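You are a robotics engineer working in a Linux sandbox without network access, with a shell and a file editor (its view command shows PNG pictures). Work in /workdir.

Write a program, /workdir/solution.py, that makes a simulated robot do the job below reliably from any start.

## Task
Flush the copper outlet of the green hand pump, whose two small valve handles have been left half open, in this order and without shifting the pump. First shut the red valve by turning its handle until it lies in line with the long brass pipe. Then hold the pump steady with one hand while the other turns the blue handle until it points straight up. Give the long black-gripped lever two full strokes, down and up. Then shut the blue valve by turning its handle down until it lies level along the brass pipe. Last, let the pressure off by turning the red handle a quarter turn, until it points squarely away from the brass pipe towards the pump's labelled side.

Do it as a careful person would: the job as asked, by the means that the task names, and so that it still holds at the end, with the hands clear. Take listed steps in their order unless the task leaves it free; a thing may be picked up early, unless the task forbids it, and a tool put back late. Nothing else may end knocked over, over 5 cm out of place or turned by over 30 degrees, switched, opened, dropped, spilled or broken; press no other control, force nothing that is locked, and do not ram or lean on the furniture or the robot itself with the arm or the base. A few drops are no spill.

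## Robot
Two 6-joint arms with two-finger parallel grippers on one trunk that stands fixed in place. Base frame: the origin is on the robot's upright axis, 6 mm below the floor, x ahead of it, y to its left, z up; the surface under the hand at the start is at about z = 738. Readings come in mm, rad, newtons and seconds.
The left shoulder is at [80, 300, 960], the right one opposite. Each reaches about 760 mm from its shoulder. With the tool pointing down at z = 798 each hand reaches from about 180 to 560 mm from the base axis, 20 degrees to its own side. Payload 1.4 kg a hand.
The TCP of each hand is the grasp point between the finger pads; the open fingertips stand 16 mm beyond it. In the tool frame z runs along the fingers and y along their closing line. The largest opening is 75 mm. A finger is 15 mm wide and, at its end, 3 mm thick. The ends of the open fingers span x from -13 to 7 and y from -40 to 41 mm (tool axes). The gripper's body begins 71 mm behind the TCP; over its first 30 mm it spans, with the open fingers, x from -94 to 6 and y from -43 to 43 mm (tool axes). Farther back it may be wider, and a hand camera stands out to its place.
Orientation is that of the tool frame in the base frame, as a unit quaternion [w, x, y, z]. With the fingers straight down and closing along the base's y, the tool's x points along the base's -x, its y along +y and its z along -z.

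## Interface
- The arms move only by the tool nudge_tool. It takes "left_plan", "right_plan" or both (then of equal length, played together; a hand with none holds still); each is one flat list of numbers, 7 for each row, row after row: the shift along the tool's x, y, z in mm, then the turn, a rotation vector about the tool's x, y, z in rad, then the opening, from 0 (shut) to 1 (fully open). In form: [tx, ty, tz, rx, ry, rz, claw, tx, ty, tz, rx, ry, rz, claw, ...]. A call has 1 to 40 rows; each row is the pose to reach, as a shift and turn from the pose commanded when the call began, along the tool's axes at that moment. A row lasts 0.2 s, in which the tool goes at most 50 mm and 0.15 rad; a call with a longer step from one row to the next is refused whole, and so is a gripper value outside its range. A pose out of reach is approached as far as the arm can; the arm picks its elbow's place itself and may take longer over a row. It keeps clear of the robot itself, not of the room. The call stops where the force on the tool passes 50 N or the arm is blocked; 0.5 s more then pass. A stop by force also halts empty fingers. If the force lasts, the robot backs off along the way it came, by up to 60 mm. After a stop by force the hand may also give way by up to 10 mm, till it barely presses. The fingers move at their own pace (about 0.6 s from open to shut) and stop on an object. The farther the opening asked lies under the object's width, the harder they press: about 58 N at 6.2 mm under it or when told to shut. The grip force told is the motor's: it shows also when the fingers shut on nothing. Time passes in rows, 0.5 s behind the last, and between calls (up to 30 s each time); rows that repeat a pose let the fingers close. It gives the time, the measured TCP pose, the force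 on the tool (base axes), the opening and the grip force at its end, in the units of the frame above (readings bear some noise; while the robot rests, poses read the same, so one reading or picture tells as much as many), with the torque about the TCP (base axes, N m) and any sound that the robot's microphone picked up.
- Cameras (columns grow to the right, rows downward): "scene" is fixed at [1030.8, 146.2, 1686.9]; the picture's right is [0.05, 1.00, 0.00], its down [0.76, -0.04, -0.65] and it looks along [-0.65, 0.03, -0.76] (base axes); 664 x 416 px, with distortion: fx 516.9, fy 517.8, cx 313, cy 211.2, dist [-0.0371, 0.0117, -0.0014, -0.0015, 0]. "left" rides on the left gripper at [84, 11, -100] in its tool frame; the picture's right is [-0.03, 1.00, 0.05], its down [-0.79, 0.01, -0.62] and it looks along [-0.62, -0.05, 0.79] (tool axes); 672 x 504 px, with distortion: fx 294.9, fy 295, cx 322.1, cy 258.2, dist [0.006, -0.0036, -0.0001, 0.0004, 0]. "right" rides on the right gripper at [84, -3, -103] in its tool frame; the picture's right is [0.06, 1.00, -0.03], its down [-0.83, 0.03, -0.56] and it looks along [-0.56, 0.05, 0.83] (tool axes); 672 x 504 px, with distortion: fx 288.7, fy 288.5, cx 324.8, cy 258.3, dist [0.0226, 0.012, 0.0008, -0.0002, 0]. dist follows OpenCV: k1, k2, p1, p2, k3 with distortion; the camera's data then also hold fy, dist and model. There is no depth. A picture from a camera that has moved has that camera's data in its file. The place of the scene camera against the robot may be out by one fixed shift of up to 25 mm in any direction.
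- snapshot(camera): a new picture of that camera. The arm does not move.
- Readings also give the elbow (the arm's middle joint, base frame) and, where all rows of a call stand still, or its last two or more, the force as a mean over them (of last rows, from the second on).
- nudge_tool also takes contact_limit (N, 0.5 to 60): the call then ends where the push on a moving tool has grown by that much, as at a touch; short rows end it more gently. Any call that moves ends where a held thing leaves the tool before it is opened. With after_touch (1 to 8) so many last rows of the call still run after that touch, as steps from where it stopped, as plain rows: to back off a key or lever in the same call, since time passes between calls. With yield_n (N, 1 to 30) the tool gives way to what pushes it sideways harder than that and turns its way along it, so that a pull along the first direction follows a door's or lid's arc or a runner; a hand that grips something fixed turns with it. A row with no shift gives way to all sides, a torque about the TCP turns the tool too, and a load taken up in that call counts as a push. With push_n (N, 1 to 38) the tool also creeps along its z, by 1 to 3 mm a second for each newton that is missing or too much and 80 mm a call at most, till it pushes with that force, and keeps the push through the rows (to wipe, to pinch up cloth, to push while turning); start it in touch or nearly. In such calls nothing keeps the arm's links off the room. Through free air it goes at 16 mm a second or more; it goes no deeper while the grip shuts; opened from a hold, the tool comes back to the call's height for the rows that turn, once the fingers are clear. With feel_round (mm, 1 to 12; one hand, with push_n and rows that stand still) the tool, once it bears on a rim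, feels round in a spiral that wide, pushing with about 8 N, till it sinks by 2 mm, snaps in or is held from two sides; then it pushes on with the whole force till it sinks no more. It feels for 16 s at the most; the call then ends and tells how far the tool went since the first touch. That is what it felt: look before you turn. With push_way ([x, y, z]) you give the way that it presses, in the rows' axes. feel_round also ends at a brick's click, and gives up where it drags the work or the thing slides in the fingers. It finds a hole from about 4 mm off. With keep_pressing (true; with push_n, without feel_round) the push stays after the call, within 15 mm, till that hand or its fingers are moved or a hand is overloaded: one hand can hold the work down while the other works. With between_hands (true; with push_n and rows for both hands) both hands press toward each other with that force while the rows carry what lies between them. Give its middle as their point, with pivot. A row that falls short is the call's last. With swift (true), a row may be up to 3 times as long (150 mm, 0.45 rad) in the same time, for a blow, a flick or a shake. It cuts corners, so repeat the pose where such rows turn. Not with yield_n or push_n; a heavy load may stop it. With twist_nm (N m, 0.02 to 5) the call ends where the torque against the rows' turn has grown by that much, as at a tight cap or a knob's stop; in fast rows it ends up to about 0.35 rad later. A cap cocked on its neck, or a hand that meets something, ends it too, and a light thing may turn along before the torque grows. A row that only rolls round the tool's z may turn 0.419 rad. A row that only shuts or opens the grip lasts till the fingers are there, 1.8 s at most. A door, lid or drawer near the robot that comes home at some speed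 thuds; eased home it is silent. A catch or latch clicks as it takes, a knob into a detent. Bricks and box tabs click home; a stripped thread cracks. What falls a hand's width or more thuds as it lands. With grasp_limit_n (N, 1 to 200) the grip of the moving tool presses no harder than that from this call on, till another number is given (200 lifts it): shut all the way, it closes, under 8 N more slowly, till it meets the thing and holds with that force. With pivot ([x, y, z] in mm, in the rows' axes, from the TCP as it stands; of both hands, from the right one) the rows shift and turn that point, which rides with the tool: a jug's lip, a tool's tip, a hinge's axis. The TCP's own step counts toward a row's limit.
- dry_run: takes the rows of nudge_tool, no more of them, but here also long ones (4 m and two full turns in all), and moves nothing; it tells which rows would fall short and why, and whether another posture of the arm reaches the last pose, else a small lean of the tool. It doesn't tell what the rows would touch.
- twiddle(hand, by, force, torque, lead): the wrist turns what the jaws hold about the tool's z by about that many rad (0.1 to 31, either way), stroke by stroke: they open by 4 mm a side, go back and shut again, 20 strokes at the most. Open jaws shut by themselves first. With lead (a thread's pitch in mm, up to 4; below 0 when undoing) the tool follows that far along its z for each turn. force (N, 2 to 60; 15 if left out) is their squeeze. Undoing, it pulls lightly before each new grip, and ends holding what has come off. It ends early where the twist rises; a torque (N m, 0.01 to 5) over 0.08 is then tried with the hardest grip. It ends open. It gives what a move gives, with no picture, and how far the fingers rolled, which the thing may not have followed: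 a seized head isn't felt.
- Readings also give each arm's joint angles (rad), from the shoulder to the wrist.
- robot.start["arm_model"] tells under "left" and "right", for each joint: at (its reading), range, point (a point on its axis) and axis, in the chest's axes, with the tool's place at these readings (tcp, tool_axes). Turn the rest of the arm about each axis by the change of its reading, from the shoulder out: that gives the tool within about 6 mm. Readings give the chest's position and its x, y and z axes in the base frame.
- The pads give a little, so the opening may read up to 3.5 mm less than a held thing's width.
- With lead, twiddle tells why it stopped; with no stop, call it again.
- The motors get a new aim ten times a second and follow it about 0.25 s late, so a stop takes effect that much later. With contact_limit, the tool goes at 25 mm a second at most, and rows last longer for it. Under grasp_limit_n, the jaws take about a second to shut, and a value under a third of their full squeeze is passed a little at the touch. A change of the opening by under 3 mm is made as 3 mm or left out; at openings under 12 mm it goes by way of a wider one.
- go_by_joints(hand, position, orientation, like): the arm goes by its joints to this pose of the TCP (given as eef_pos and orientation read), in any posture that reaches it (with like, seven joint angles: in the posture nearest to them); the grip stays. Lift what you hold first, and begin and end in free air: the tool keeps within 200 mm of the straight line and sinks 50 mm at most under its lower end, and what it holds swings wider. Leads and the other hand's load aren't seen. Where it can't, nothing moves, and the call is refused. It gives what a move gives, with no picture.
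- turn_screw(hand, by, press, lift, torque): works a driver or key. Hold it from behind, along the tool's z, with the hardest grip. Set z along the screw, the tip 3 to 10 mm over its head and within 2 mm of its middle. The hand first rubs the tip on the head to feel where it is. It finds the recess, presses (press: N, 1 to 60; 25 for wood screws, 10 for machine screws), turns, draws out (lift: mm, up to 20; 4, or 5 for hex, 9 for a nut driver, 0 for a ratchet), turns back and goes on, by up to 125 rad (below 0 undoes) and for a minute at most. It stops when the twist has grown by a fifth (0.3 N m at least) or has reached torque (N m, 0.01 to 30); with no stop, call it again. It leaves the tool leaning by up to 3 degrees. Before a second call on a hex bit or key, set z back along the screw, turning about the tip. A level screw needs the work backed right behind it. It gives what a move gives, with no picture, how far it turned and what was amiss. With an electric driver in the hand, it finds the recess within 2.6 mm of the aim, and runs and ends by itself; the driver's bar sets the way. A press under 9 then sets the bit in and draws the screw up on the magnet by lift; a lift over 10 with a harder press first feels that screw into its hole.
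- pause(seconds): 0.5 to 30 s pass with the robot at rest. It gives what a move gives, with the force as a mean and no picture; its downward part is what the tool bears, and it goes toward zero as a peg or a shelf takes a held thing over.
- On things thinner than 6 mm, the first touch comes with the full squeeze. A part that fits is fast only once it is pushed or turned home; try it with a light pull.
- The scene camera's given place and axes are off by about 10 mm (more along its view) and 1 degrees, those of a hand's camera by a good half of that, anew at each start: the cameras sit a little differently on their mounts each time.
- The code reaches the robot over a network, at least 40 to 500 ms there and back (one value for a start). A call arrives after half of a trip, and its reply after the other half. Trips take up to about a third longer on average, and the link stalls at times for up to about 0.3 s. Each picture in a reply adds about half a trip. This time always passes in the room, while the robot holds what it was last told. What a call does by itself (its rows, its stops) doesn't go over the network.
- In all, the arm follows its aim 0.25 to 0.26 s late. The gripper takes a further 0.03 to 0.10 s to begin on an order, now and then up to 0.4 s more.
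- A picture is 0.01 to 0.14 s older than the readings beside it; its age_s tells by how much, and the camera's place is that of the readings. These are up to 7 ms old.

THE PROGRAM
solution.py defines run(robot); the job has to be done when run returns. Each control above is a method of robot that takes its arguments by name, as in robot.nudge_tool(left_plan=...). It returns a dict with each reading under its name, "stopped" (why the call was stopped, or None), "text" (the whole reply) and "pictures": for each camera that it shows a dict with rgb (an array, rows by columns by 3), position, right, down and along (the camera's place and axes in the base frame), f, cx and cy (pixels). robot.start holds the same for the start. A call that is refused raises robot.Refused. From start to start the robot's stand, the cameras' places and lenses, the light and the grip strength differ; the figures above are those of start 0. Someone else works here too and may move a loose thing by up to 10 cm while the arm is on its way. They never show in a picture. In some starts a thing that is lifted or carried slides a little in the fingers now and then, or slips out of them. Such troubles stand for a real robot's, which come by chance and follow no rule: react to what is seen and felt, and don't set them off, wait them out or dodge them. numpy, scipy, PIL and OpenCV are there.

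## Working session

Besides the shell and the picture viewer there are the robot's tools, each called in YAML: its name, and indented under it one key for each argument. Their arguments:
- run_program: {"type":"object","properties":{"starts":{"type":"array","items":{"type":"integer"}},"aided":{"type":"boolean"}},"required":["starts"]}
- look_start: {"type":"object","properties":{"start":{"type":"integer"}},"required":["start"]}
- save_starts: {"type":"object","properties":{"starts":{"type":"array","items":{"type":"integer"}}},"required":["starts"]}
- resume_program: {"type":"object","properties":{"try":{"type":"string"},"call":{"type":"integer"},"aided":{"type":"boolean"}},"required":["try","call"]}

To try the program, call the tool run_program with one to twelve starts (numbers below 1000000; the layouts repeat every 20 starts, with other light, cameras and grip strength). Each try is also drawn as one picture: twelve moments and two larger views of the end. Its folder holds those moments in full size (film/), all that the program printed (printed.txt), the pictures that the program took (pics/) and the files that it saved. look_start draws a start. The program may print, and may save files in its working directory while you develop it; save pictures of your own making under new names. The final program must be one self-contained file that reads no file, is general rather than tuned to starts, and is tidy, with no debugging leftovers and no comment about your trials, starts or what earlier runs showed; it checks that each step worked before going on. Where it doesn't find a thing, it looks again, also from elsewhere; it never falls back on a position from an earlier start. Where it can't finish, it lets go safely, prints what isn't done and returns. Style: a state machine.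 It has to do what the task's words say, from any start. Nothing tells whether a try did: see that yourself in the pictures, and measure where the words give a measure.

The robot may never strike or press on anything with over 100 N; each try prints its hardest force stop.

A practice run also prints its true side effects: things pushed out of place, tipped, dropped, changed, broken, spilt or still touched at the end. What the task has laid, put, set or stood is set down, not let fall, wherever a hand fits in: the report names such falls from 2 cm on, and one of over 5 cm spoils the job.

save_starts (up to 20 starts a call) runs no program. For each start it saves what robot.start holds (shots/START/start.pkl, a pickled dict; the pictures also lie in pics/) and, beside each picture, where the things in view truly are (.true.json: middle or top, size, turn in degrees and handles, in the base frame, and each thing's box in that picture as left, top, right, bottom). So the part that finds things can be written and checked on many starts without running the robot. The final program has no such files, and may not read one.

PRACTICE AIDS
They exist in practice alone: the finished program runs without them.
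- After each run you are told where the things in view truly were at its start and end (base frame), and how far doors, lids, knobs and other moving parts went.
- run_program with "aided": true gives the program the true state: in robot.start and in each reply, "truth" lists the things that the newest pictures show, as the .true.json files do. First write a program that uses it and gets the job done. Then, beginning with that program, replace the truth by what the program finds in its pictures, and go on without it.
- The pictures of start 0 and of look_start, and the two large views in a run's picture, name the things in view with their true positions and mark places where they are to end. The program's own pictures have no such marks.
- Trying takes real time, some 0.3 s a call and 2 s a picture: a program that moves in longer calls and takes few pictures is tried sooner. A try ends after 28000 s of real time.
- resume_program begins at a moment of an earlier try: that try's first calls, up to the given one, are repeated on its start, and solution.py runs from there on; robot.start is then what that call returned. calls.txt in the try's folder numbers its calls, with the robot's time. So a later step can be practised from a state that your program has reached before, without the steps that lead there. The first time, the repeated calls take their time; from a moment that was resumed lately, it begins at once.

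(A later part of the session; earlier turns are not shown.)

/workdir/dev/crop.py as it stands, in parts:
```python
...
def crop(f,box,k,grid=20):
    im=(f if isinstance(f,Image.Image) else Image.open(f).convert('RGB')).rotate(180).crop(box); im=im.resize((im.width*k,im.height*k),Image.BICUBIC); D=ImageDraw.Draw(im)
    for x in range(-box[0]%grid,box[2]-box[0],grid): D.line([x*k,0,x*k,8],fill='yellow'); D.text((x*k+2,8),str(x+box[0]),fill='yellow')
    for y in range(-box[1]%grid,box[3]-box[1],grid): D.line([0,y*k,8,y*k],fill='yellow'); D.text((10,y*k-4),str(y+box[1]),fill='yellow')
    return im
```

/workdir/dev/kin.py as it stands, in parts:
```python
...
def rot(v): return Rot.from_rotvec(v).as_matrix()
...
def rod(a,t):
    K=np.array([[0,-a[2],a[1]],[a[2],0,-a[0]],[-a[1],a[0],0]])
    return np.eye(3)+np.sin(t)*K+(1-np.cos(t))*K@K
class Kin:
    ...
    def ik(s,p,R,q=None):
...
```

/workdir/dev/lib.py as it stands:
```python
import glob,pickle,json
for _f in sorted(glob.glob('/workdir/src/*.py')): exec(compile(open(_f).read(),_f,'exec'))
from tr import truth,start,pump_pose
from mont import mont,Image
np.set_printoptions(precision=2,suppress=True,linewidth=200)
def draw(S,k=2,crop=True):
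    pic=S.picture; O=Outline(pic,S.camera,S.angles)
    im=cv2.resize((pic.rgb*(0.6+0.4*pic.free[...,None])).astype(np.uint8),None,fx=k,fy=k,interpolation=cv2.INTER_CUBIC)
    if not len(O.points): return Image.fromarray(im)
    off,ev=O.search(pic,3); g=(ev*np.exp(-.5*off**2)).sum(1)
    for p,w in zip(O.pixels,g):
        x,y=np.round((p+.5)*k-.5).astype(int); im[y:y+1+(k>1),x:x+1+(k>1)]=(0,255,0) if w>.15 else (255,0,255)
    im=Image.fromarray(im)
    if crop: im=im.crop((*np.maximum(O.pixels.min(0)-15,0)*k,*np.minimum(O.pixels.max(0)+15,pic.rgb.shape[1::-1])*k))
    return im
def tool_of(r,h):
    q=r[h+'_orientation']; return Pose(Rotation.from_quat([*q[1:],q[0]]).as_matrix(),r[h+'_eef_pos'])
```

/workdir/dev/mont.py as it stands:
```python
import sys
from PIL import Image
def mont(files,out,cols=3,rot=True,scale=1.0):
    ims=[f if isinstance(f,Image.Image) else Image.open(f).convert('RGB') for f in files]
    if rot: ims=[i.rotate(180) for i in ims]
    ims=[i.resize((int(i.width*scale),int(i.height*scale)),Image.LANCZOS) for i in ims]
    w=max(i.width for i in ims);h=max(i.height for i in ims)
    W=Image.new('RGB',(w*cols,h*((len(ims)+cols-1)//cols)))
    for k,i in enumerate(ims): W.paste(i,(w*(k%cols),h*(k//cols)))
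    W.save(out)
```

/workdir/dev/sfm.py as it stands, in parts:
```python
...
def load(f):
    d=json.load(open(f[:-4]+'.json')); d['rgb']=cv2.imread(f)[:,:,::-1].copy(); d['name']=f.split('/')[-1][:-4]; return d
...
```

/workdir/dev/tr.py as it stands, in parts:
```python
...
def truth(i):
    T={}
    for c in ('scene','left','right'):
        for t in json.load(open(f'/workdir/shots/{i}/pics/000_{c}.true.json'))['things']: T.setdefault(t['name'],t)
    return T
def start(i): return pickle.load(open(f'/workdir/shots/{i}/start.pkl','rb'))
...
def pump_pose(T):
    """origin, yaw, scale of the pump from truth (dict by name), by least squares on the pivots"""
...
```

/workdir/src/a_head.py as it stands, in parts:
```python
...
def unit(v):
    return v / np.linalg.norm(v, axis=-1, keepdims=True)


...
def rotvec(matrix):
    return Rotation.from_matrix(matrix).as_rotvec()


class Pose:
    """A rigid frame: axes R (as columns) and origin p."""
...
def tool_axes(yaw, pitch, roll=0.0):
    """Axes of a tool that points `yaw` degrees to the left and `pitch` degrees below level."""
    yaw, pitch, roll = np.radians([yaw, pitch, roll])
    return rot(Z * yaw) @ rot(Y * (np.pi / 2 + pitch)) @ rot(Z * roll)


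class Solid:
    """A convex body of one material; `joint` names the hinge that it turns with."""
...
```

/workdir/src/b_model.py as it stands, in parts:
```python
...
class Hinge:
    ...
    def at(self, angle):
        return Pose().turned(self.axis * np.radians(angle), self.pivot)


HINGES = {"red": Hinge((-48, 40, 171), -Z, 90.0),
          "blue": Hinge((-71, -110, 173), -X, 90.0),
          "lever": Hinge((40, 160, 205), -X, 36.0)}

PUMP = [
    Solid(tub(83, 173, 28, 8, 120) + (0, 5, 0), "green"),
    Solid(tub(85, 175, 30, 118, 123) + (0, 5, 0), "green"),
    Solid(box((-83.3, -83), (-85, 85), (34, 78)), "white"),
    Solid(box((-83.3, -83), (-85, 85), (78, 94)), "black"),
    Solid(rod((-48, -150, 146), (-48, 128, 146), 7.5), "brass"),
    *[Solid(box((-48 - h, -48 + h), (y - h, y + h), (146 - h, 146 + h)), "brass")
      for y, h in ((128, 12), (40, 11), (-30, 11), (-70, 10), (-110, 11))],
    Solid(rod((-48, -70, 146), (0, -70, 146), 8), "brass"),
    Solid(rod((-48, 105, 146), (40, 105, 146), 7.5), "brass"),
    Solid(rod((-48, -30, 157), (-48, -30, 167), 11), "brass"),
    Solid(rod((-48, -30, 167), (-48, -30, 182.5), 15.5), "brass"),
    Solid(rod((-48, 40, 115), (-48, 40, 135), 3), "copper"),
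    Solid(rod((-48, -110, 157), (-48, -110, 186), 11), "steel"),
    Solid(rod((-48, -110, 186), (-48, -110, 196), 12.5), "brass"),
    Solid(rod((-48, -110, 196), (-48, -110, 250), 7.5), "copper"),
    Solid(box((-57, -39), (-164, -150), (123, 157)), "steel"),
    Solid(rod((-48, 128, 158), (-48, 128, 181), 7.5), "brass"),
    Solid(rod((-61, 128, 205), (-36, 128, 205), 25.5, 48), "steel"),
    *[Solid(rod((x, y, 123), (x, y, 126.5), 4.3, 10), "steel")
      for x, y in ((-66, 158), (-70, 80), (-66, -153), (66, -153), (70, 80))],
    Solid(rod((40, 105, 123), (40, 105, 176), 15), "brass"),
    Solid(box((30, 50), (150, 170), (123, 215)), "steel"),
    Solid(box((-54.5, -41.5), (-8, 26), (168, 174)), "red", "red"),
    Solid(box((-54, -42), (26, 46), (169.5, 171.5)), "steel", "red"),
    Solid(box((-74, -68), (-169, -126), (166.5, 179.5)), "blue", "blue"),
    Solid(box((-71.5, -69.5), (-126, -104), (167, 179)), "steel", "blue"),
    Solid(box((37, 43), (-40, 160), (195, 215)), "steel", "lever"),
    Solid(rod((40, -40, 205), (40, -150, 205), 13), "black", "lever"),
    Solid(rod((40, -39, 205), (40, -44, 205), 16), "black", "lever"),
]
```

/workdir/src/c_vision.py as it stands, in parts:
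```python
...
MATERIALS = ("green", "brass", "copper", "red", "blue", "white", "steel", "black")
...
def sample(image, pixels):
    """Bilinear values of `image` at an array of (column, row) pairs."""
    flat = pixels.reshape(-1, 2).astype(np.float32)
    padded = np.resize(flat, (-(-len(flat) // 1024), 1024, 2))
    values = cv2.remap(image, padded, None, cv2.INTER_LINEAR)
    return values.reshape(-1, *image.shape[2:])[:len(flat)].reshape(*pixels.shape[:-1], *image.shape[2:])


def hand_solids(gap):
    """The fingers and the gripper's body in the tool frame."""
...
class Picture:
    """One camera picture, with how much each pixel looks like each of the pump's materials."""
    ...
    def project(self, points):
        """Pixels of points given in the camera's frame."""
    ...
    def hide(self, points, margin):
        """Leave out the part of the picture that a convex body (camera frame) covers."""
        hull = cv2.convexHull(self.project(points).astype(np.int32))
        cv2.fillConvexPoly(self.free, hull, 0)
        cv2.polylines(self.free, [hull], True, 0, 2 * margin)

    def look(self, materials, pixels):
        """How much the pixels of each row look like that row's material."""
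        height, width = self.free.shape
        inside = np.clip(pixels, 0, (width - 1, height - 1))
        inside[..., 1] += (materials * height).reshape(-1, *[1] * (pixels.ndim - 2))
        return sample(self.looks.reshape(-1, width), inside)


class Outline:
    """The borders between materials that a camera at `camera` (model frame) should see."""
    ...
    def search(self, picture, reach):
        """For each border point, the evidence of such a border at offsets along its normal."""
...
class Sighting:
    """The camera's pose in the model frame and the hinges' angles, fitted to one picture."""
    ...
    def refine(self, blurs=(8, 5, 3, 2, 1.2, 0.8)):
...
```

```bash
cd /workdir/src && python3 - <<'E'
s=open('b_model.py').read()
s=s.replace("tub(83, 168, 28, 0, 120)","tub(83, 173, 28, 8, 120) + (0, 5, 0)").replace("tub(85, 170, 30, 118, 123)","tub(85, 175, 30, 118, 123) + (0, 5, 0)").replace("(26, 78)","(34, 78)").replace("(40, -155, 205)","(40, -150, 205)").replace("(40, -35, 205), (40, -41, 205)","(40, -39, 205), (40, -44, 205)")
open('b_model.py','w').write(s)
E
cat >> c_vision.py <<'E'

def surface_points(eye, angles, rng):
    """Points of the pump seen from `eye`, with their materials and weights for a match by area."""
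    poses = [HINGES[s.joint].at(angles[s.joint]) if s.joint else Pose() for s in PUMP]
    aims = [rng.uniform((-110, -215, -25), (110, 215, 150), (900, 3))]
    aims += [pose(rng.uniform(s.corners.min(0), s.corners.max(0), (16, 3))) for s, pose in zip(PUMP, poses)]
    aims = np.vstack(aims)
    rays = unit(aims - eye)
    depths = np.array([s.hit(p.inv()(eye), rays @ p.R) for s, p in zip(PUMP, poses)])
    met = np.isfinite(depths.min(0))
    names = np.array([s.material for s in PUMP])[depths.argmin(0)]
    points = np.where(met[:, None], eye + rays * np.where(met, depths.min(0), 0)[:, None], aims)
    groups = [(~met, "green", -0.8, 120)]
    groups += [(met & (names == name), name, weight, count) for name, weight, count in (
        ("green", 1.0, 130), ("white", 0.3, 30), ("brass", 0.8, 80), ("red", 0.15, 10), ("blue", 0.25, 10))]
    groups.append((met & (names == "white"), "green", -0.3, 30))
    chosen = [np.flatnonzero(mask)[rng.permutation(mask.sum())[:count]] for mask, _, _, count in groups]
    materials = np.concatenate([np.full(len(c), MATERIALS.index(g[1])) for c, g in zip(chosen, groups)])
    weights = np.concatenate([np.full(len(c), g[2] / max(len(c), 1)) for c, g in zip(chosen, groups)])
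    return points[np.concatenate(chosen)], materials, weights


def search_by_area(picture, camera, angles, shift, turn, rng):
    """Look within about `shift` (mm) and `turn` (degrees) of `camera` for the best colour match."""
    spread = np.array([shift] * 3 + [np.radians(turn)] * 3)
    mean, covariance, eye = np.zeros(6), np.diag(spread ** 2), camera.p
    for count in (3000, 1200, 800, 600, 600, 400, 400, 400):
        points, materials, weights = surface_points(eye, angles, rng)
        tries = rng.multivariate_normal(mean, covariance, count)
        local = (points - (camera.p + tries[:, None, :3])) @ (rot(tries[:, 3:]) @ camera.R)
        pixels = picture.project(local.swapaxes(0, 1).astype(np.float32))
        scores = weights @ ((picture.look(materials, pixels) - 0.3) * sample(picture.free, pixels))
        scores -= 0.004 * ((tries / spread) ** 2).sum(1)
        best = tries[np.argsort(-scores)[:24]]
        mean, covariance = best[:12].mean(0), 1.2 * np.cov(best.T) + 0.04 * covariance
        eye = camera.p + mean[:3]
    return Pose(rot(mean[3:]) @ camera.R, eye)

E
cd ../dev && cat > t3.py <<'E'
from lib import *; import time
D=[]; rng=np.random.default_rng(0)
def items():
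    st,log=pickle.load(open('/workdir/runs/002_start0/log.pkl','rb'))
    for k,(h,r) in enumerate(log): yield 0,st,h,{h+'_finger_gap':{2:0,3:37}.get(k,75)},r['pictures'][h]
    for i in(4,9,10,17):
        st,log=pickle.load(open(f'/workdir/runs/004_start{i}/log.pkl','rb'))
        for h,r,d,cmd in log: yield i,st,h,r,d
for i,st,h,r,d in items():
    o,a,s=pump_pose(truth(i)); Rp=rot(Z*a)
    pic=Picture(d); mount=tool_of(st,h).inv()@Picture(st['pictures'][h]).pose
    for b in hand_solids(r[h+'_finger_gap']): pic.hide(mount.inv()(b.corners),8)
    A=dict(red=45,blue=45,lever=36); t=time.time()
    c=search_by_area(pic,Pose(Rp.T@pic.pose.R,Rp.T@(pic.pose.p-o)/s),A,15,3,rng)
    S=Sighting(pic,c,A).refine()
    print(len(D),i,h[0],round(S.match,2),round(S.support),np.array(list(S.angles.values())).round(),np.degrees(rotvec(Rp@S.camera.R@pic.pose.R.T)).round(1),(o+s*Rp@S.camera.p-pic.pose.p).round(),round(time.time()-t,1))
    D.append(dict(i=i,h=h,r=r,d=d,free=pic.free.astype(np.uint8),cam=(S.camera.R,S.camera.p),mount=(mount.R,mount.p),match=S.match))
pickle.dump(D,open('views.pkl','wb'))
E
python3 t3.py | awk 'NR>12' | tr -s ' '
```

```text
12 4 l 0.53 191 [45. 46. 36.] [0.9 2.2 0.4] [6. 8. 8.] 0.5
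13 4 l 0.49 159 [45. 66. 36.] [2.1 3.8 3.7] [ -8. -10. 22.] 0.4
14 4 l 0.4 99 [45. 45. 36.] [-0.2 3.4 4.5] [-15. -9. 15.] 0.4
15 4 l 0.43 112 [45. 45. 36.] [1.5 2.8 4.4] [ -9. -10. 9.] 0.5
16 4 l 0.55 134 [45. 45. 36.] [ 0.2 4.2 -0.3] [ 8. 9. 15.] 0.4
17 4 l 0.53 330 [41. 47. 36.] [0.6 3.3 0.9] [-1. 5. 7.] 0.5
18 4 l 0.54 406 [70. 43. 36.] [0.4 0.7 0.4] [-2. 7. -7.] 0.5
19 4 l 0.5 500 [37. 44. 36.] [ 0.5 1.5 -0.2] [-3. 8. -5.] 0.5
20 4 l 0.55 527 [52. 44. 36.] [-0. 1.6 -0. ] [-4. 5. -4.] 0.5
21 4 r 0.45 96 [45. 43. 36.] [ 0.8 1.4 -0.6] [ -6. -10. -17.] 0.5
22 4 r 0.51 188 [45. 46. 36.] [ 0.9 3.2 -0. ] [-3. -6. -3.] 0.5
23 4 r 0.52 426 [47. 45. 36.] [ 1.6 2.9 -1. ] [-4. 9. -4.] 0.5
24 4 r 0.48 323 [41. 45. 4.] [ 0.6 2.2 -0.5] [ -2. -3. -11.] 0.5
25 4 r 0.45 255 [47. 44. 36.] [0.6 3.7 0.2] [ -0. -7. -11.] 0.5
26 9 l 0.5 57 [45. 45. 36.] [ 4.4 8. -3.5] [24. 2. 49.] 0.4
27 9 l 0.31 33 [45. 45. 36.] [ 1.6 16.2 9.4] [ 10. -85. 137.] 0.5
28 9 l 0.25 13 [45. 45. 36.] [-2.1 0.1 4.9] [-25. -42. -1.] 0.4
29 9 l 0.41 27 [45. 45. 36.] [4.4 4.5 2.6] [-10. -30. 17.] 0.4
30 9 l 0.1 7 [45. 45. 36.] [5.9 1.2 2.2] [ 2. 6. -8.] 0.4
31 9 l 0.53 302 [53. 45. 40.] [ 3.9 0. -0.4] [ 1. -11. -14.] 0.5
32 9 l 0.56 388 [35. 48. 36.] [ 5. 0.3 -1.9] [14. 2. -7.] 0.5
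33 9 l 0.51 374 [37. 46. 36.] [ 4.5 1.2 -2.1] [10. 4. -7.] 0.5
34 9 l 0.49 406 [45. 44. 37.] [ 3.3 -0.7 -2.1] [ 6. -2. -19.] 0.5
35 9 r 0.58 78 [45. 45. 36.] [-1.5 -1.6 0.7] [ 11. -10. -21.] 0.4
36 9 r 0.55 189 [47. 45. 36.] [-2.4 -1.1 -1.2] [ 8. 4. -15.] 0.5
37 9 r 0.5 341 [48. 51. 36.] [-2. 0.3 -2.3] [ 14. 2. -12.] 0.5
38 9 r 0.45 133 [45. 45. 36.] [-3.4 1.4 1.8] [ 26. -24. 7.] 0.4
39 9 r 0.46 191 [45. 46. 37.] [-2.2 -0.8 -0.2] [18. -1. -6.] 0.5
40 10 l 0.5 222 [45. 46. 25.] [ 1.7 0.1 -1.6] [0. 5. 3.] 0.5
41 10 l 0.46 196 [45. 37. 36.] [ 3.8 -0.5 2.4] [-17. -22. 6.] 0.4
42 10 l 0.39 117 [45. 45. 36.] [2.9 2.3 2.1] [-13. -16. 17.] 0.4
43 10 l 0.34 121 [45. 45. 36.] [ 3.4 -9.7 2.5] [-23. -16. -30.] 0.4
44 10 l 0.57 172 [45. 64. 36.] [ 1.3 0.2 -2.1] [ 5. 3. -2.] 0.4
45 10 l 0.5 348 [53. 43. 37.] [ 1.8 -1.2 -0.2] [-7. -1. -7.] 0.5
46 10 l 0.45 295 [69. 41. 37.] [ 1.5 -1.5 0.2] [-5. 2. -6.] 0.5
47 10 l 0.49 450 [40. 45. 36.] [ 2.1 -0.1 -0. ] [-4. -2. -3.] 0.5
48 10 l 0.49 470 [50. 44. 36.] [ 1.8 -0.7 -0.3] [-5. -5. -5.] 0.5
49 10 r 0.39 114 [45. 45. 36.] [ 1.7 -1.6 0.5] [ 6. -15. -24.] 0.5
50 10 r 0.44 201 [45. 45. 36.] [ 1.5 -1.7 0.3] [ 2. -11. -17.] 0.4
51 10 r 0.51 338 [48. 45. 37.] [ 0.8 -0.3 -0.5] [-4. -4. -7.] 0.5
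52 10 r 0.45 368 [47. 45. 37.] [ 0.6 -0.5 0.3] [ 2. -10. -6.] 0.5
53 10 r 0.47 246 [45. 48. 42.] [ 0.4 -1. 0.8] [ 6. -3. -8.] 0.5
54 17 l 0.54 219 [45. 44. 36.] [4.7 1.7 2.8] [-15. -11. 8.] 0.5
55 17 l 0.48 185 [45. 57. 36.] [3. 2.3 0.9] [2. 8. 1.] 0.4
56 17 l 0.38 89 [45. 45. 36.] [4.4 8.1 3.4] [-2. -6. 38.] 0.4
57 17 l 0.53 156 [45. 45. 36.] [ 3.3 5. -0.3] [ 6. 10. 11.] 0.5
58 17 l 0.52 165 [45. 48. 36.] [2.9 2.3 0.2] [ 1. 8. -0.] 0.4
59 17 l 0.54 389 [37. 48. 37.] [2.8 3.5 0.9] [-0. 7. -0.] 0.5
60 17 l 0.43 265 [22. 43. 31.] [2.3 1.7 1. ] [ 0. 10. -8.] 0.5
61 17 l 0.54 437 [38. 45. 36.] [2.3 2.2 0.4] [ 1. 11. -13.] 0.5
62 17 l 0.5 411 [52. 43. 37.] [2.2 1.8 1.5] [ -3. -1. -18.] 0.5
63 17 r 0.39 111 [45. 44. 36.] [ 2. -1.4 -0.3] [ 4. -5. -24.] 0.5
64 17 r 0.45 186 [45. 47. 36.] [ 1.7 -0.9 -1.2] [ -0. 2. -12.] 0.4
65 17 r 0.45 388 [48. 44. 37.] [ 1.6 0.3 -0.6] [ 3. -1. -3.] 0.5
66 17 r 0.41 291 [41. 42. 38.] [1.5 0.1 0.8] [ 11. -10. -5.] 0.5
67 17 r 0.42 246 [47. 47. 37.] [1.7 0.5 0.9] [10. 4. -4.] 0.4
```

```bash
cd /workdir/dev && cat >> lib.py <<'E'
def sight(v):
    pic=Picture(v['d']); pic.free=v['free'].astype(np.float32); return Sighting(pic,Pose(*v['cam']),v.get('angles',dict(red=45,blue=45,lever=36)))
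E
python3 -c "
from lib import *
D=pickle.load(open('views.pkl','rb'))
mont([draw(sight(D[k]),1,False) for k in(13,14,15,27,35,56)],'/workdir/pics/z.png',3,scale=.8)"
```

```text
(no output)
```

View /workdir/pics/z.png

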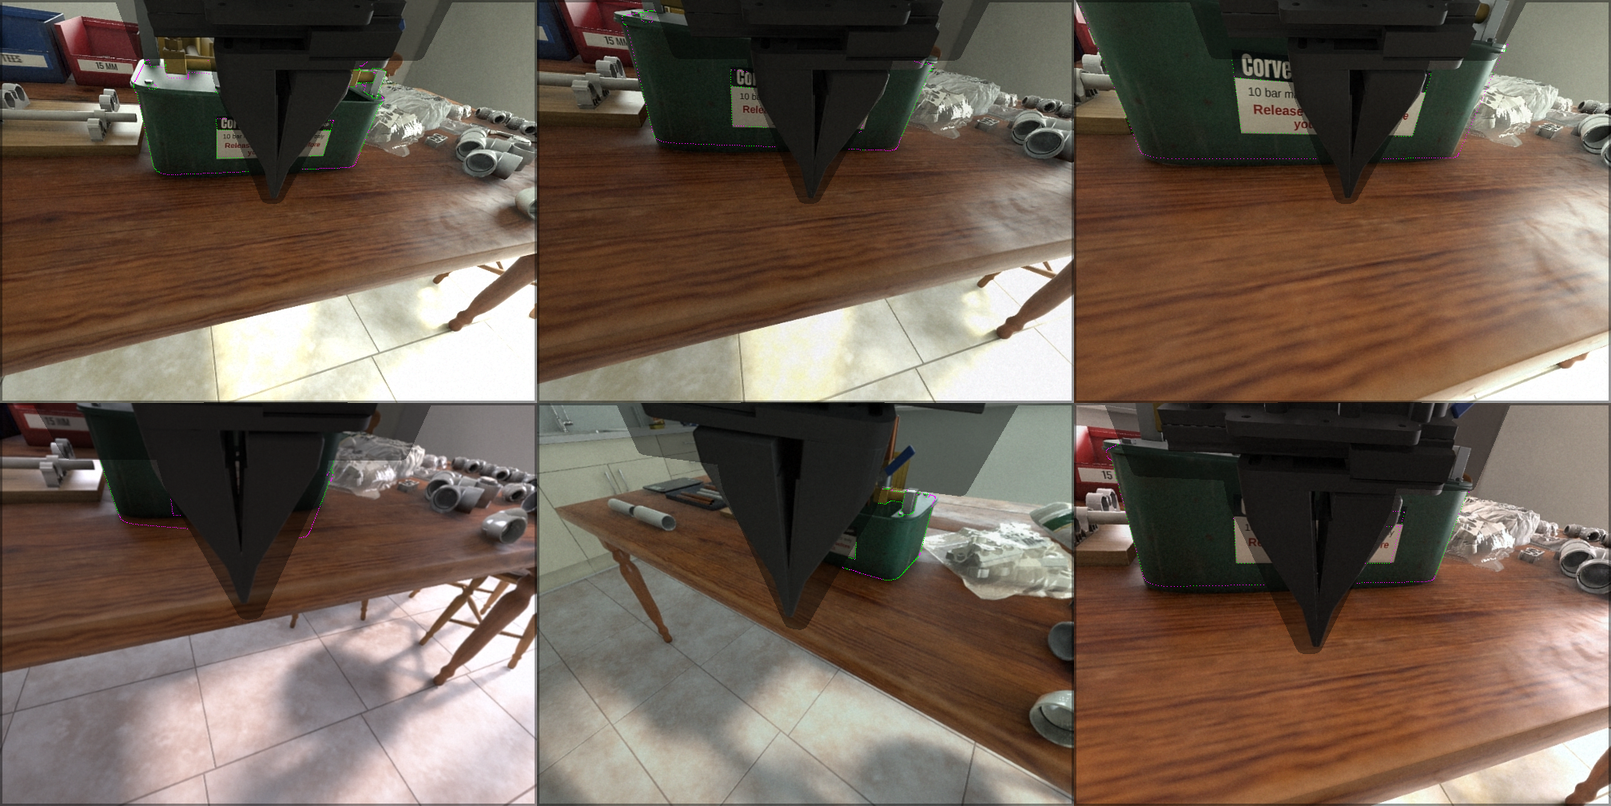

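```bash
cd /workdir/dev && python3 -c "
from lib import *
D=pickle.load(open('views.pkl','rb'))
for k in(12,13,14,15,16,17,27,35,56):
    v=D[k]; o,a,s=pump_pose(truth(v['i'])); Rp=rot(Z*a); T=tool_of(v['r'],v['h']); P=Picture(v['d']).pose
    print(k,'tcp',(Rp.T@(T.p-o)/s).round(),'z',T.R[:,2],'cam read',(Rp.T@(P.p-o)/s).round(),P.R[:,2],'fit',v['cam'][1].round(),'mount now',(T.inv()@P).p.round(),(T.inv()@P).R[:,2],'gap',v['r'][v['h']+'_finger_gap'])
for i in range(20):
    st=start(i); out=[]
    for h in HANDS:
        p=st['pictures'][h]; m=tool_of(st,h).inv()@Picture(p).pose; out+=[m.p.round(),m.R[:,2],round(p['f']),p['rgb'].shape[:2]]
    print(i,*out)
"
```

```text
12 tcp [-334.  124.  229.] z [ 0.23 -0.14 -0.96] cam read [-439.  162.  303.] [ 0.71 -0.3  -0.64] fit [-434.  171.  311.] mount now [  90.   13. -105.] [-0.56 -0.07  0.82] gap 0.0
13 tcp [-283.   72.  141.] z [ 0.28 -0.2  -0.94] cam read [-390.  118.  206.] [ 0.73 -0.36 -0.58] fit [-397.  108.  228.] mount now [  89.   13. -104.] [-0.56 -0.07  0.82] gap 0.0
14 tcp [-254.   46.   77.] z [ 0.31 -0.21 -0.93] cam read [-362.   93.  140.] [ 0.74 -0.37 -0.56] fit [-376.   84.  154.] mount now [  89.   13. -105.] [-0.56 -0.07  0.82] gap 0.0
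15 tcp [-189.   20.   55.] z [ 0.34 -0.21 -0.92] cam read [-300.   66.  113.] [ 0.76 -0.37 -0.53] fit [-307.   55.  122.] mount now [  89.   12. -105.] [-0.56 -0.07  0.82] gap 0.0
16 tcp [-269.  110.   64.] z [ 0.4  -0.13 -0.91] cam read [-386.  139.  120.] [ 0.82 -0.24 -0.51] fit [-379.  148.  134.] mount now [  89.   12. -104.] [-0.56 -0.07  0.82] gap 38.1
17 tcp [-234.   86.  185.] z [ 0.63 -0.33 -0.71] cam read [-356.  137.  195.] [ 0.89 -0.42 -0.18] fit [-357.  142.  202.] mount now [  90.   13. -104.] [-0.56 -0.07  0.82] gap 75.0
27 tcp [-366.   71.   92.] z [ 0.25 -0.19 -0.95] cam read [-477.  106.  172.] [ 0.68 -0.37 -0.63] fit [-459.   15.  319.] mount now [  80.    1. -102.] [-0.54 -0.09  0.84] gap 0.0
35 tcp [-414. -206.  201.] z [ 0.18  0.27 -0.95] cam read [-497. -284.  279.] [ 0.64  0.47 -0.61] fit [-484. -294.  257.] mount now [  78.  -11. -101.] [-0.57  0.03  0.82] gap 0.0
56 tcp [-245.   45.   78.] z [ 0.31 -0.21 -0.93] cam read [-347.   80.  137.] [ 0.81 -0.4  -0.43] fit [-348.   74.  173.] mount now [ 83.   1. -99.] [-0.67 -0.09  0.73] gap 0.0
0 [ 85.  11. -99.] [-0.62 -0.05  0.79] 295 (504, 672) [  85.   -2. -105.] [-0.55  0.05  0.83] 289 (504, 672)
1 [ 82.   3. -99.] [-0.57  0.01  0.82] 291 (504, 672) [  79.  -10. -104.] [-0.59  0.1   0.8 ] 302 (504, 672)
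2 [  86.    9. -103.] [-0.58 -0.1   0.81] 316 (504, 672) [  86.   -9. -105.] [-0.61  0.09  0.79] 309 (504, 672)
3 [  77.   11. -101.] [-0.66 -0.01  0.75] 279 (504, 672) [  86.   -6. -106.] [-0.62  0.13  0.77] 291 (504, 672)
4 [  89.   12. -105.] [-0.56 -0.07  0.82] 306 (504, 672) [  87.   -7. -105.] [-0.61  0.08  0.79] 323 (504, 672)
5 [  85.   13. -101.] [-0.61 -0.12  0.78] 278 (504, 672) [  81.   -3. -101.] [-0.63  0.01  0.78] 322 (504, 672)
6 [ 80.   3. -99.] [-0.63 -0.08  0.78] 334 (504, 672) [  83.   -2. -103.] [-0.62  0.13  0.77] 285 (504, 672)
7 [  82.    7. -102.] [-0.61 -0.11  0.78] 288 (504, 672) [  88.  -10. -106.] [-0.62  0.07  0.78] 319 (504, 672)
8 [  88.    3. -102.] [-0.55 -0.01  0.83] 299 (504, 672) [  80.   -9. -102.] [-0.66  0.12  0.75] 285 (504, 672)
9 [  80.    1. -102.] [-0.54 -0.09  0.84] 320 (504, 672) [  78.  -11. -102.] [-0.57  0.03  0.82] 311 (504, 672)
10 [  87.    5. -102.] [-0.58 -0.1   0.81] 298 (504, 672) [  83.   -9. -103.] [-0.65  0.05  0.76] 312 (504, 672)
11 [  79.   11. -101.] [-0.67 -0.08  0.74] 303 (504, 672) [  84.   -3. -106.] [-0.58  0.04  0.81] 349 (504, 672)
12 [ 75.   9. -98.] [-0.63 -0.07  0.78] 348 (504, 672) [  84.   -6. -101.] [-0.65  0.1   0.75] 339 (504, 672)
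13 [  81.    2. -102.] [-0.59 -0.05  0.8 ] 317 (504, 672) [  87.   -3. -104.] [-0.66  0.08  0.75] 320 (504, 672)
14 [ 84.   6. -99.] [-0.54 -0.1   0.84] 322 (504, 672) [  85.  -10. -103.] [-0.57  0.04  0.82] 350 (504, 672)
15 [  79.   13. -100.] [-0.58 -0.07  0.81] 295 (504, 672) [  87.   -5. -104.] [-0.65  0.12  0.75] 307 (504, 672)
16 [  87.    3. -101.] [-0.64 -0.11  0.76] 274 (504, 672) [  82.   -5. -102.] [-0.67  0.04  0.74] 316 (504, 672)
17 [ 83.   1. -99.] [-0.67 -0.09  0.74] 354 (504, 672) [  87.   -3. -104.] [-0.55  0.09  0.83] 314 (504, 672)
18 [ 79.   5. -99.] [-0.66 -0.02  0.75] 299 (504, 672) [  83.  -10. -106.] [-0.6   0.07  0.8 ] 288 (504, 672)
19 [  79.   11. -103.] [-0.55  0.    0.83] 319 (504, 672) [  86.  -10. -103.] [-0.62  0.11  0.78] 301 (504, 672)
```

```bash
cd /workdir/dev
python3 -c "
from lib import *; from kin import Kin
K=Kin(start(4),'left')
for p,pi in(([300,300,950],90),([300,240,1080],80),([380,210,1200],55)): print(p,pi,K.ik(np.array(p,float),tool_axes(0,pi)))"
cat > shape.py <<'E'
from lib import *
import sys
D=pickle.load(open(sys.argv[1] if len(sys.argv)>1 else 'views.pkl','rb')); n=len(PUMP); H=np.zeros((6*n,6*n)); g=np.zeros(6*n); hit=np.zeros(n); tot=np.zeros(n); ms=[]
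for v in D:
    if v['match']<.44: continue
    S=sight(v); A=dict(S.angles); S.refine((3,2,1.2,.8)); S.angles=A
    if S.support<180: continue
    v['cam']=(S.camera.R,S.camera.p); ms.append(S.match)
    O=Outline(S.picture,S.camera,A); off,ev=O.search(S.picture,5); sh=ev*np.exp(-.5*(off/1.5)**2); t=sh.sum(1); e=(sh*off).sum(1)/(t+1e-9); w=O.weights*t/(t+.15)
    loc=S.camera.inv()(O.points); sl=np.stack([((S.picture.project(loc+.1*a)-O.pixels)*O.normals).sum(1)*10 for a in(X,Y,Z)],1)@S.camera.R.T
    Jc=np.c_[-sl,np.cross(sl,O.points-S.camera.p)]; Js=np.zeros((len(e),6*n))
    for k,s in enumerate(PUMP):
        m=O.owners==k; P=HINGES[s.joint].at(A[s.joint]) if s.joint else Pose()
        q=P.inv()(O.points[m]); lo,hi=s.corners.min(0),s.corners.max(0); f=(q-lo)/(hi-lo)
        if k<2: f=np.round(f)
        Js[m,6*k:6*k+6:2]=(sl[m]@P.R)*(1-f); Js[m,6*k+1:6*k+6:2]=(sl[m]@P.R)*f; hit[k]+=w[m].sum(); tot[k]+=O.weights[m].sum()
    Hcc=Jc.T@(w[:,None]*Jc); Hcs=Jc.T@(w[:,None]*Js); M=np.linalg.solve(Hcc,Hcs)
    H+=Js.T@(w[:,None]*Js)-Hcs.T@M; g+=Js.T@(w*e)-M.T@(Jc.T@(w*e))
d=np.linalg.solve(H+8*np.eye(6*n),g); print(len(ms),np.mean(ms))
for k,s in enumerate(PUMP):
    b=np.c_[s.corners.min(0),s.corners.max(0)].ravel()
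    print(k,s.material,int(tot[k]),f'{hit[k]/(tot[k]+1e-9):.2f}',' '.join(f'{x:.4g}({y:+.1f})' if abs(y)>=.35 else '.' for x,y in zip(b,d[6*k:6*k+6])))
pickle.dump(D,open(sys.argv[1] if len(sys.argv)>1 else 'views.pkl','wb'))
E
python3 shape.py
```

```text
[300, 300, 950] 90 (array([0.  , 0.05, 1.89, 1.2 , 1.57, 0.  ]), np.float64(0.003169687556201878))
[300, 240, 1080] 80 (array([ 0.23, -0.01,  1.41,  1.54,  1.61,  0.23]), np.float64(10.747717285977041))
[380, 210, 1200] 55 (array([0.33, 0.38, 0.3 , 1.54, 1.76, 0.28]), np.float64(105.28769154581666))
44 0.5060139816414081
0 green 4677 0.22 -83(+1.3) . -168(-1.7) 178(-0.6) 8(-1.0) .
1 green 2467 0.53 -85(+1.6) 85(-2.2) -170(-3.3) . 118(+0.4) 123(-0.6)
2 white 4011 0.79 -83.3(+0.6) -83(-0.8) -85(-0.9) 85(+0.6) 34(-0.5) .
3 black 3929 0.68 -83.3(-0.4) -83(-0.9) . . . 94(+1.3)
4 brass 2422 0.74 -55.5(-1.6) -40.5(+1.9) -150(+0.7) . 138.5(+0.4) .
5 brass 751 0.57 -60(+1.5) -36(-0.5) 116(+0.7) 140(-0.4) 134(+0.8) 158(-0.6)
6 brass 724 0.62 . . . . . .
7 brass 577 0.67 . . . . . 157(-0.4)
8 brass 615 0.72 . -38(+0.7) . -60(-0.6) . .
9 brass 764 0.74 -59(-0.5) -37(-0.6) -121(+0.6) . . .
10 brass 162 0.47 . . -78(-1.1) . . .
11 brass 182 0.56 . . . . 138.5(+0.6) .
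12 brass 148 0.48 -59(-0.4) . -41(-1.0) -19(+0.9) . .
13 brass 773 0.67 . . . -14.5(-0.5) . .
14 copper 205 0.67 . -45(+0.4) 37(-0.5) . . .
15 steel 766 0.78 . . . . . 186(+0.6)
16 brass 526 0.64 . -35.5(-0.5) -122.5(+0.8) -97.5(-1.0) 186(+0.7) .
17 copper 1172 0.65 -55.5(+1.0) -40.5(-1.0) -117.5(+0.7) -102.5(-0.9) . .
18 steel 976 0.68 -57(-1.2) -39(+0.5) -164(-0.4) -150(+0.7) 123(+0.5) .
19 brass 261 0.58 . . . . . .
20 steel 1187 0.69 . . 102.5(+0.4) . 179.5(+0.4) 230.5(-0.7)
21 steel 239 0.74 -70.09(+0.6) -61.91(+0.5) 153.7(+0.4) . . .
22 steel 270 0.74 -74.09(+0.5) . . . . .
23 steel 197 0.77 . -61.91(-0.5) . -148.7(-0.6) . .
24 steel 106 0.67 . . . . . 126.5(-0.6)
25 steel 106 0.58 . . 75.7(+0.6) . . 126.5(-0.7)
26 brass 742 0.48 25(+0.6) 55(-0.8) 90(+0.7) 120(-1.0) 123(+1.1) .
27 steel 864 0.73 . . . . 123(+0.5) .
28 red 1042 0.54 -54.5(+0.4) . -8(+2.1) 26(-1.1) . 174(-0.6)
29 steel 400 0.69 . . . . . .
30 blue 1246 0.71 -74(+0.5) -68(-1.0) . -126(+0.6) 166.5(+0.4) 179.5(-0.5)
31 steel 504 0.70 -71.5(+0.7) . -126(+1.1) . 167(+0.4) .
32 steel 2061 0.64 37(+1.2) 43(-0.9) . . 195(+0.5) 215(-0.7)
33 black 1458 0.67 27(+1.2) 53(-1.3) . . 192(+1.2) 218(-0.4)
34 black 290 0.48 24(+0.5) . -44(+1.5) -39(+1.3) 189(+1.7) 221(-1.0)
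```

```bash
cd /workdir/src && python3 - <<'E'
s=open('b_model.py').read()
s=s[:s.index("PUMP = [")]+'''PUMP = [
    Solid(tub(82, 175, 28, 6, 120) + (0, 3, 0), "green"),
    Solid(tub(83.5, 177, 30, 118.5, 122.5) + (0, 3, 0), "green"),
    Solid(box((-83.3, -82), (-85.4, 85.4), (33.6, 78)), "white"),
    Solid(box((-83.3, -82), (-85, 85), (78, 95)), "black"),
    Solid(rod((-48, -150, 146), (-48, 128, 146), 7.5), "brass"),
    *[Solid(box((-48 - h, -48 + h), (y - h, y + h), (146 - h, 146 + h)), "brass")
      for y, h in ((128, 11), (40, 11), (-30, 11), (-70, 10), (-110, 11))],
    Solid(rod((-48, -70, 146), (0, -70, 146), 8.5), "brass"),
    Solid(rod((-48, 105, 146), (40, 105, 146), 7.5), "brass"),
    Solid(rod((-48, -30, 157), (-48, -30, 167), 12), "brass"),
    Solid(rod((-48, -30, 167), (-48, -30, 182.5), 15.3), "brass"),
    Solid(rod((-48, 40, 115), (-48, 40, 135), 3.2), "copper"),
    Solid(rod((-48, -110, 157), (-48, -110, 187), 11), "steel"),
    Solid(rod((-48, -110, 187), (-48, -110, 196), 11.8), "brass"),
    Solid(rod((-48, -110, 196), (-48, -110, 250), 6.8), "copper"),
    Solid(box((-58, -38), (-164, -150), (123, 157)), "steel"),
    Solid(rod((-48, 128, 157), (-48, 128, 181), 7.5), "brass"),
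    Solid(rod((-61, 128, 205), (-36, 128, 205), 25, 48), "steel"),
    *[Solid(rod((x, y, 122.5), (x, y, 126.3), 4.1, 10), "steel")
      for x, y in ((-65.5, 158), (-70, 80), (-66, -153), (66, -153), (70, 80))],
    Solid(rod((40, 105, 123), (40, 105, 176), 14), "brass"),
    Solid(box((30, 50), (150, 170), (123, 215)), "steel"),
    Solid(box((-54, -42), (-5, 25), (168, 173.5)), "red", "red"),
    Solid(box((-54, -42), (25, 46), (169.5, 171.5)), "steel", "red"),
    Solid(box((-73.7, -68.5), (-169, -125.5), (167, 179)), "blue", "blue"),
    Solid(box((-71.2, -69.5), (-125.5, -104), (167, 179)), "steel", "blue"),
    Solid(box((37.5, 42.5), (-40, 160), (195.5, 214.5)), "steel", "lever"),
    Solid(rod((40, -40, 205), (40, -150, 205), 11.8), "black", "lever"),
    Solid(rod((40, -37, 205), (40, -42, 205), 14.5), "black", "lever"),
]

'''
open('b_model.py','w').write(s)
E
cd ../dev; python3 shape.py >/dev/null; python3 shape.py | awk 'NR<6 || /\(/'; python3 -c "
from lib import *
D=pickle.load(open('views.pkl','rb'))
mont([draw(sight(D[k]),2).crop((0,0,800,560)) if 0 else draw(sight(D[k]),2) for k in(8,10,20,23)],'/workdir/pics/z.png',2,scale=.75)"
```

```text
44 0.530538012190679
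0 green 4726 0.24 -82(+1.4) 82(-0.6) . 178(-0.7) 6(-0.7) .
1 green 2505 0.58 -83.5(+1.9) 83.5(-1.6) -174(-3.4) . . .
2 white 2961 0.77 -83.3(+0.4) -82(-1.2) -85.4(-0.5) . . .
3 black 3954 0.70 -83.3(-0.4) -82(-1.8) . . . 95(+0.7)
4 brass 2448 0.75 -55.5(-1.4) -40.5(+1.9) -150(+0.5) . 138.5(+0.4) .
5 brass 717 0.70 -59(+1.0) -37(-0.4) . 139(+0.5) . .
8 brass 610 0.73 . -38(+0.6) . -60(-0.7) . .
9 brass 755 0.75 -59(-0.4) -37(-0.4) -121(+0.6) . . .
10 brass 173 0.54 . . -78.5(-1.1) . . .
11 brass 210 0.56 . . . . 138.5(+0.5) 153.5(-0.4)
12 brass 141 0.61 . . -42(-0.8) -18(+0.8) . .
14 copper 228 0.68 . -44.8(+0.4) 36.8(-0.5) . . .
15 steel 780 0.79 . . . . 157(+0.4) .
16 brass 487 0.71 . . -121.8(+0.6) -98.2(-0.5) . 196(+0.4)
17 copper 1159 0.71 -54.8(+0.8) -41.2(-0.8) . . . .
18 steel 988 0.72 -58(-0.6) . -164(-0.4) -150(+0.7) 123(+0.5) .
20 steel 1190 0.71 . -36(-0.9) 103(+0.4) . . 230(-0.6)
21 steel 243 0.73 -69.4(+0.6) -61.6(+0.6) 153.9(+0.4) . . .
22 steel 271 0.70 . -66.1(+0.4) . . . .
23 steel 192 0.74 . -62.1(-0.4) . . . .
24 steel 111 0.68 . 69.9(-0.4) . -148.9(-0.4) . 126.3(-0.5)
25 steel 112 0.64 . . 75.9(+0.5) . 122.5(+0.5) 126.3(-0.5)
26 brass 753 0.56 . 54(-0.9) . 119(-0.6) 123(+0.8) .
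27 steel 885 0.75 . 50(-0.6) . . 123(+0.5) .
28 red 931 0.69 . . -5(+0.5) 25(-0.4) . .
30 blue 1226 0.78 -73.7(+0.7) -68.5(-0.4) . . . .
31 steel 485 0.71 -71.2(+0.5) . -125.5(+0.8) . 167(+0.4) .
32 steel 2058 0.71 37.5(+0.7) . . . 195.5(+0.7) 214.5(-0.6)
33 black 1460 0.78 28.2(+0.5) 51.8(-0.8) -150(+0.6) . . .
34 black 268 0.71 25.5(+0.4) . -42(+1.1) -37(+0.7) 190.5(+0.7) 219.5(-0.4)
```

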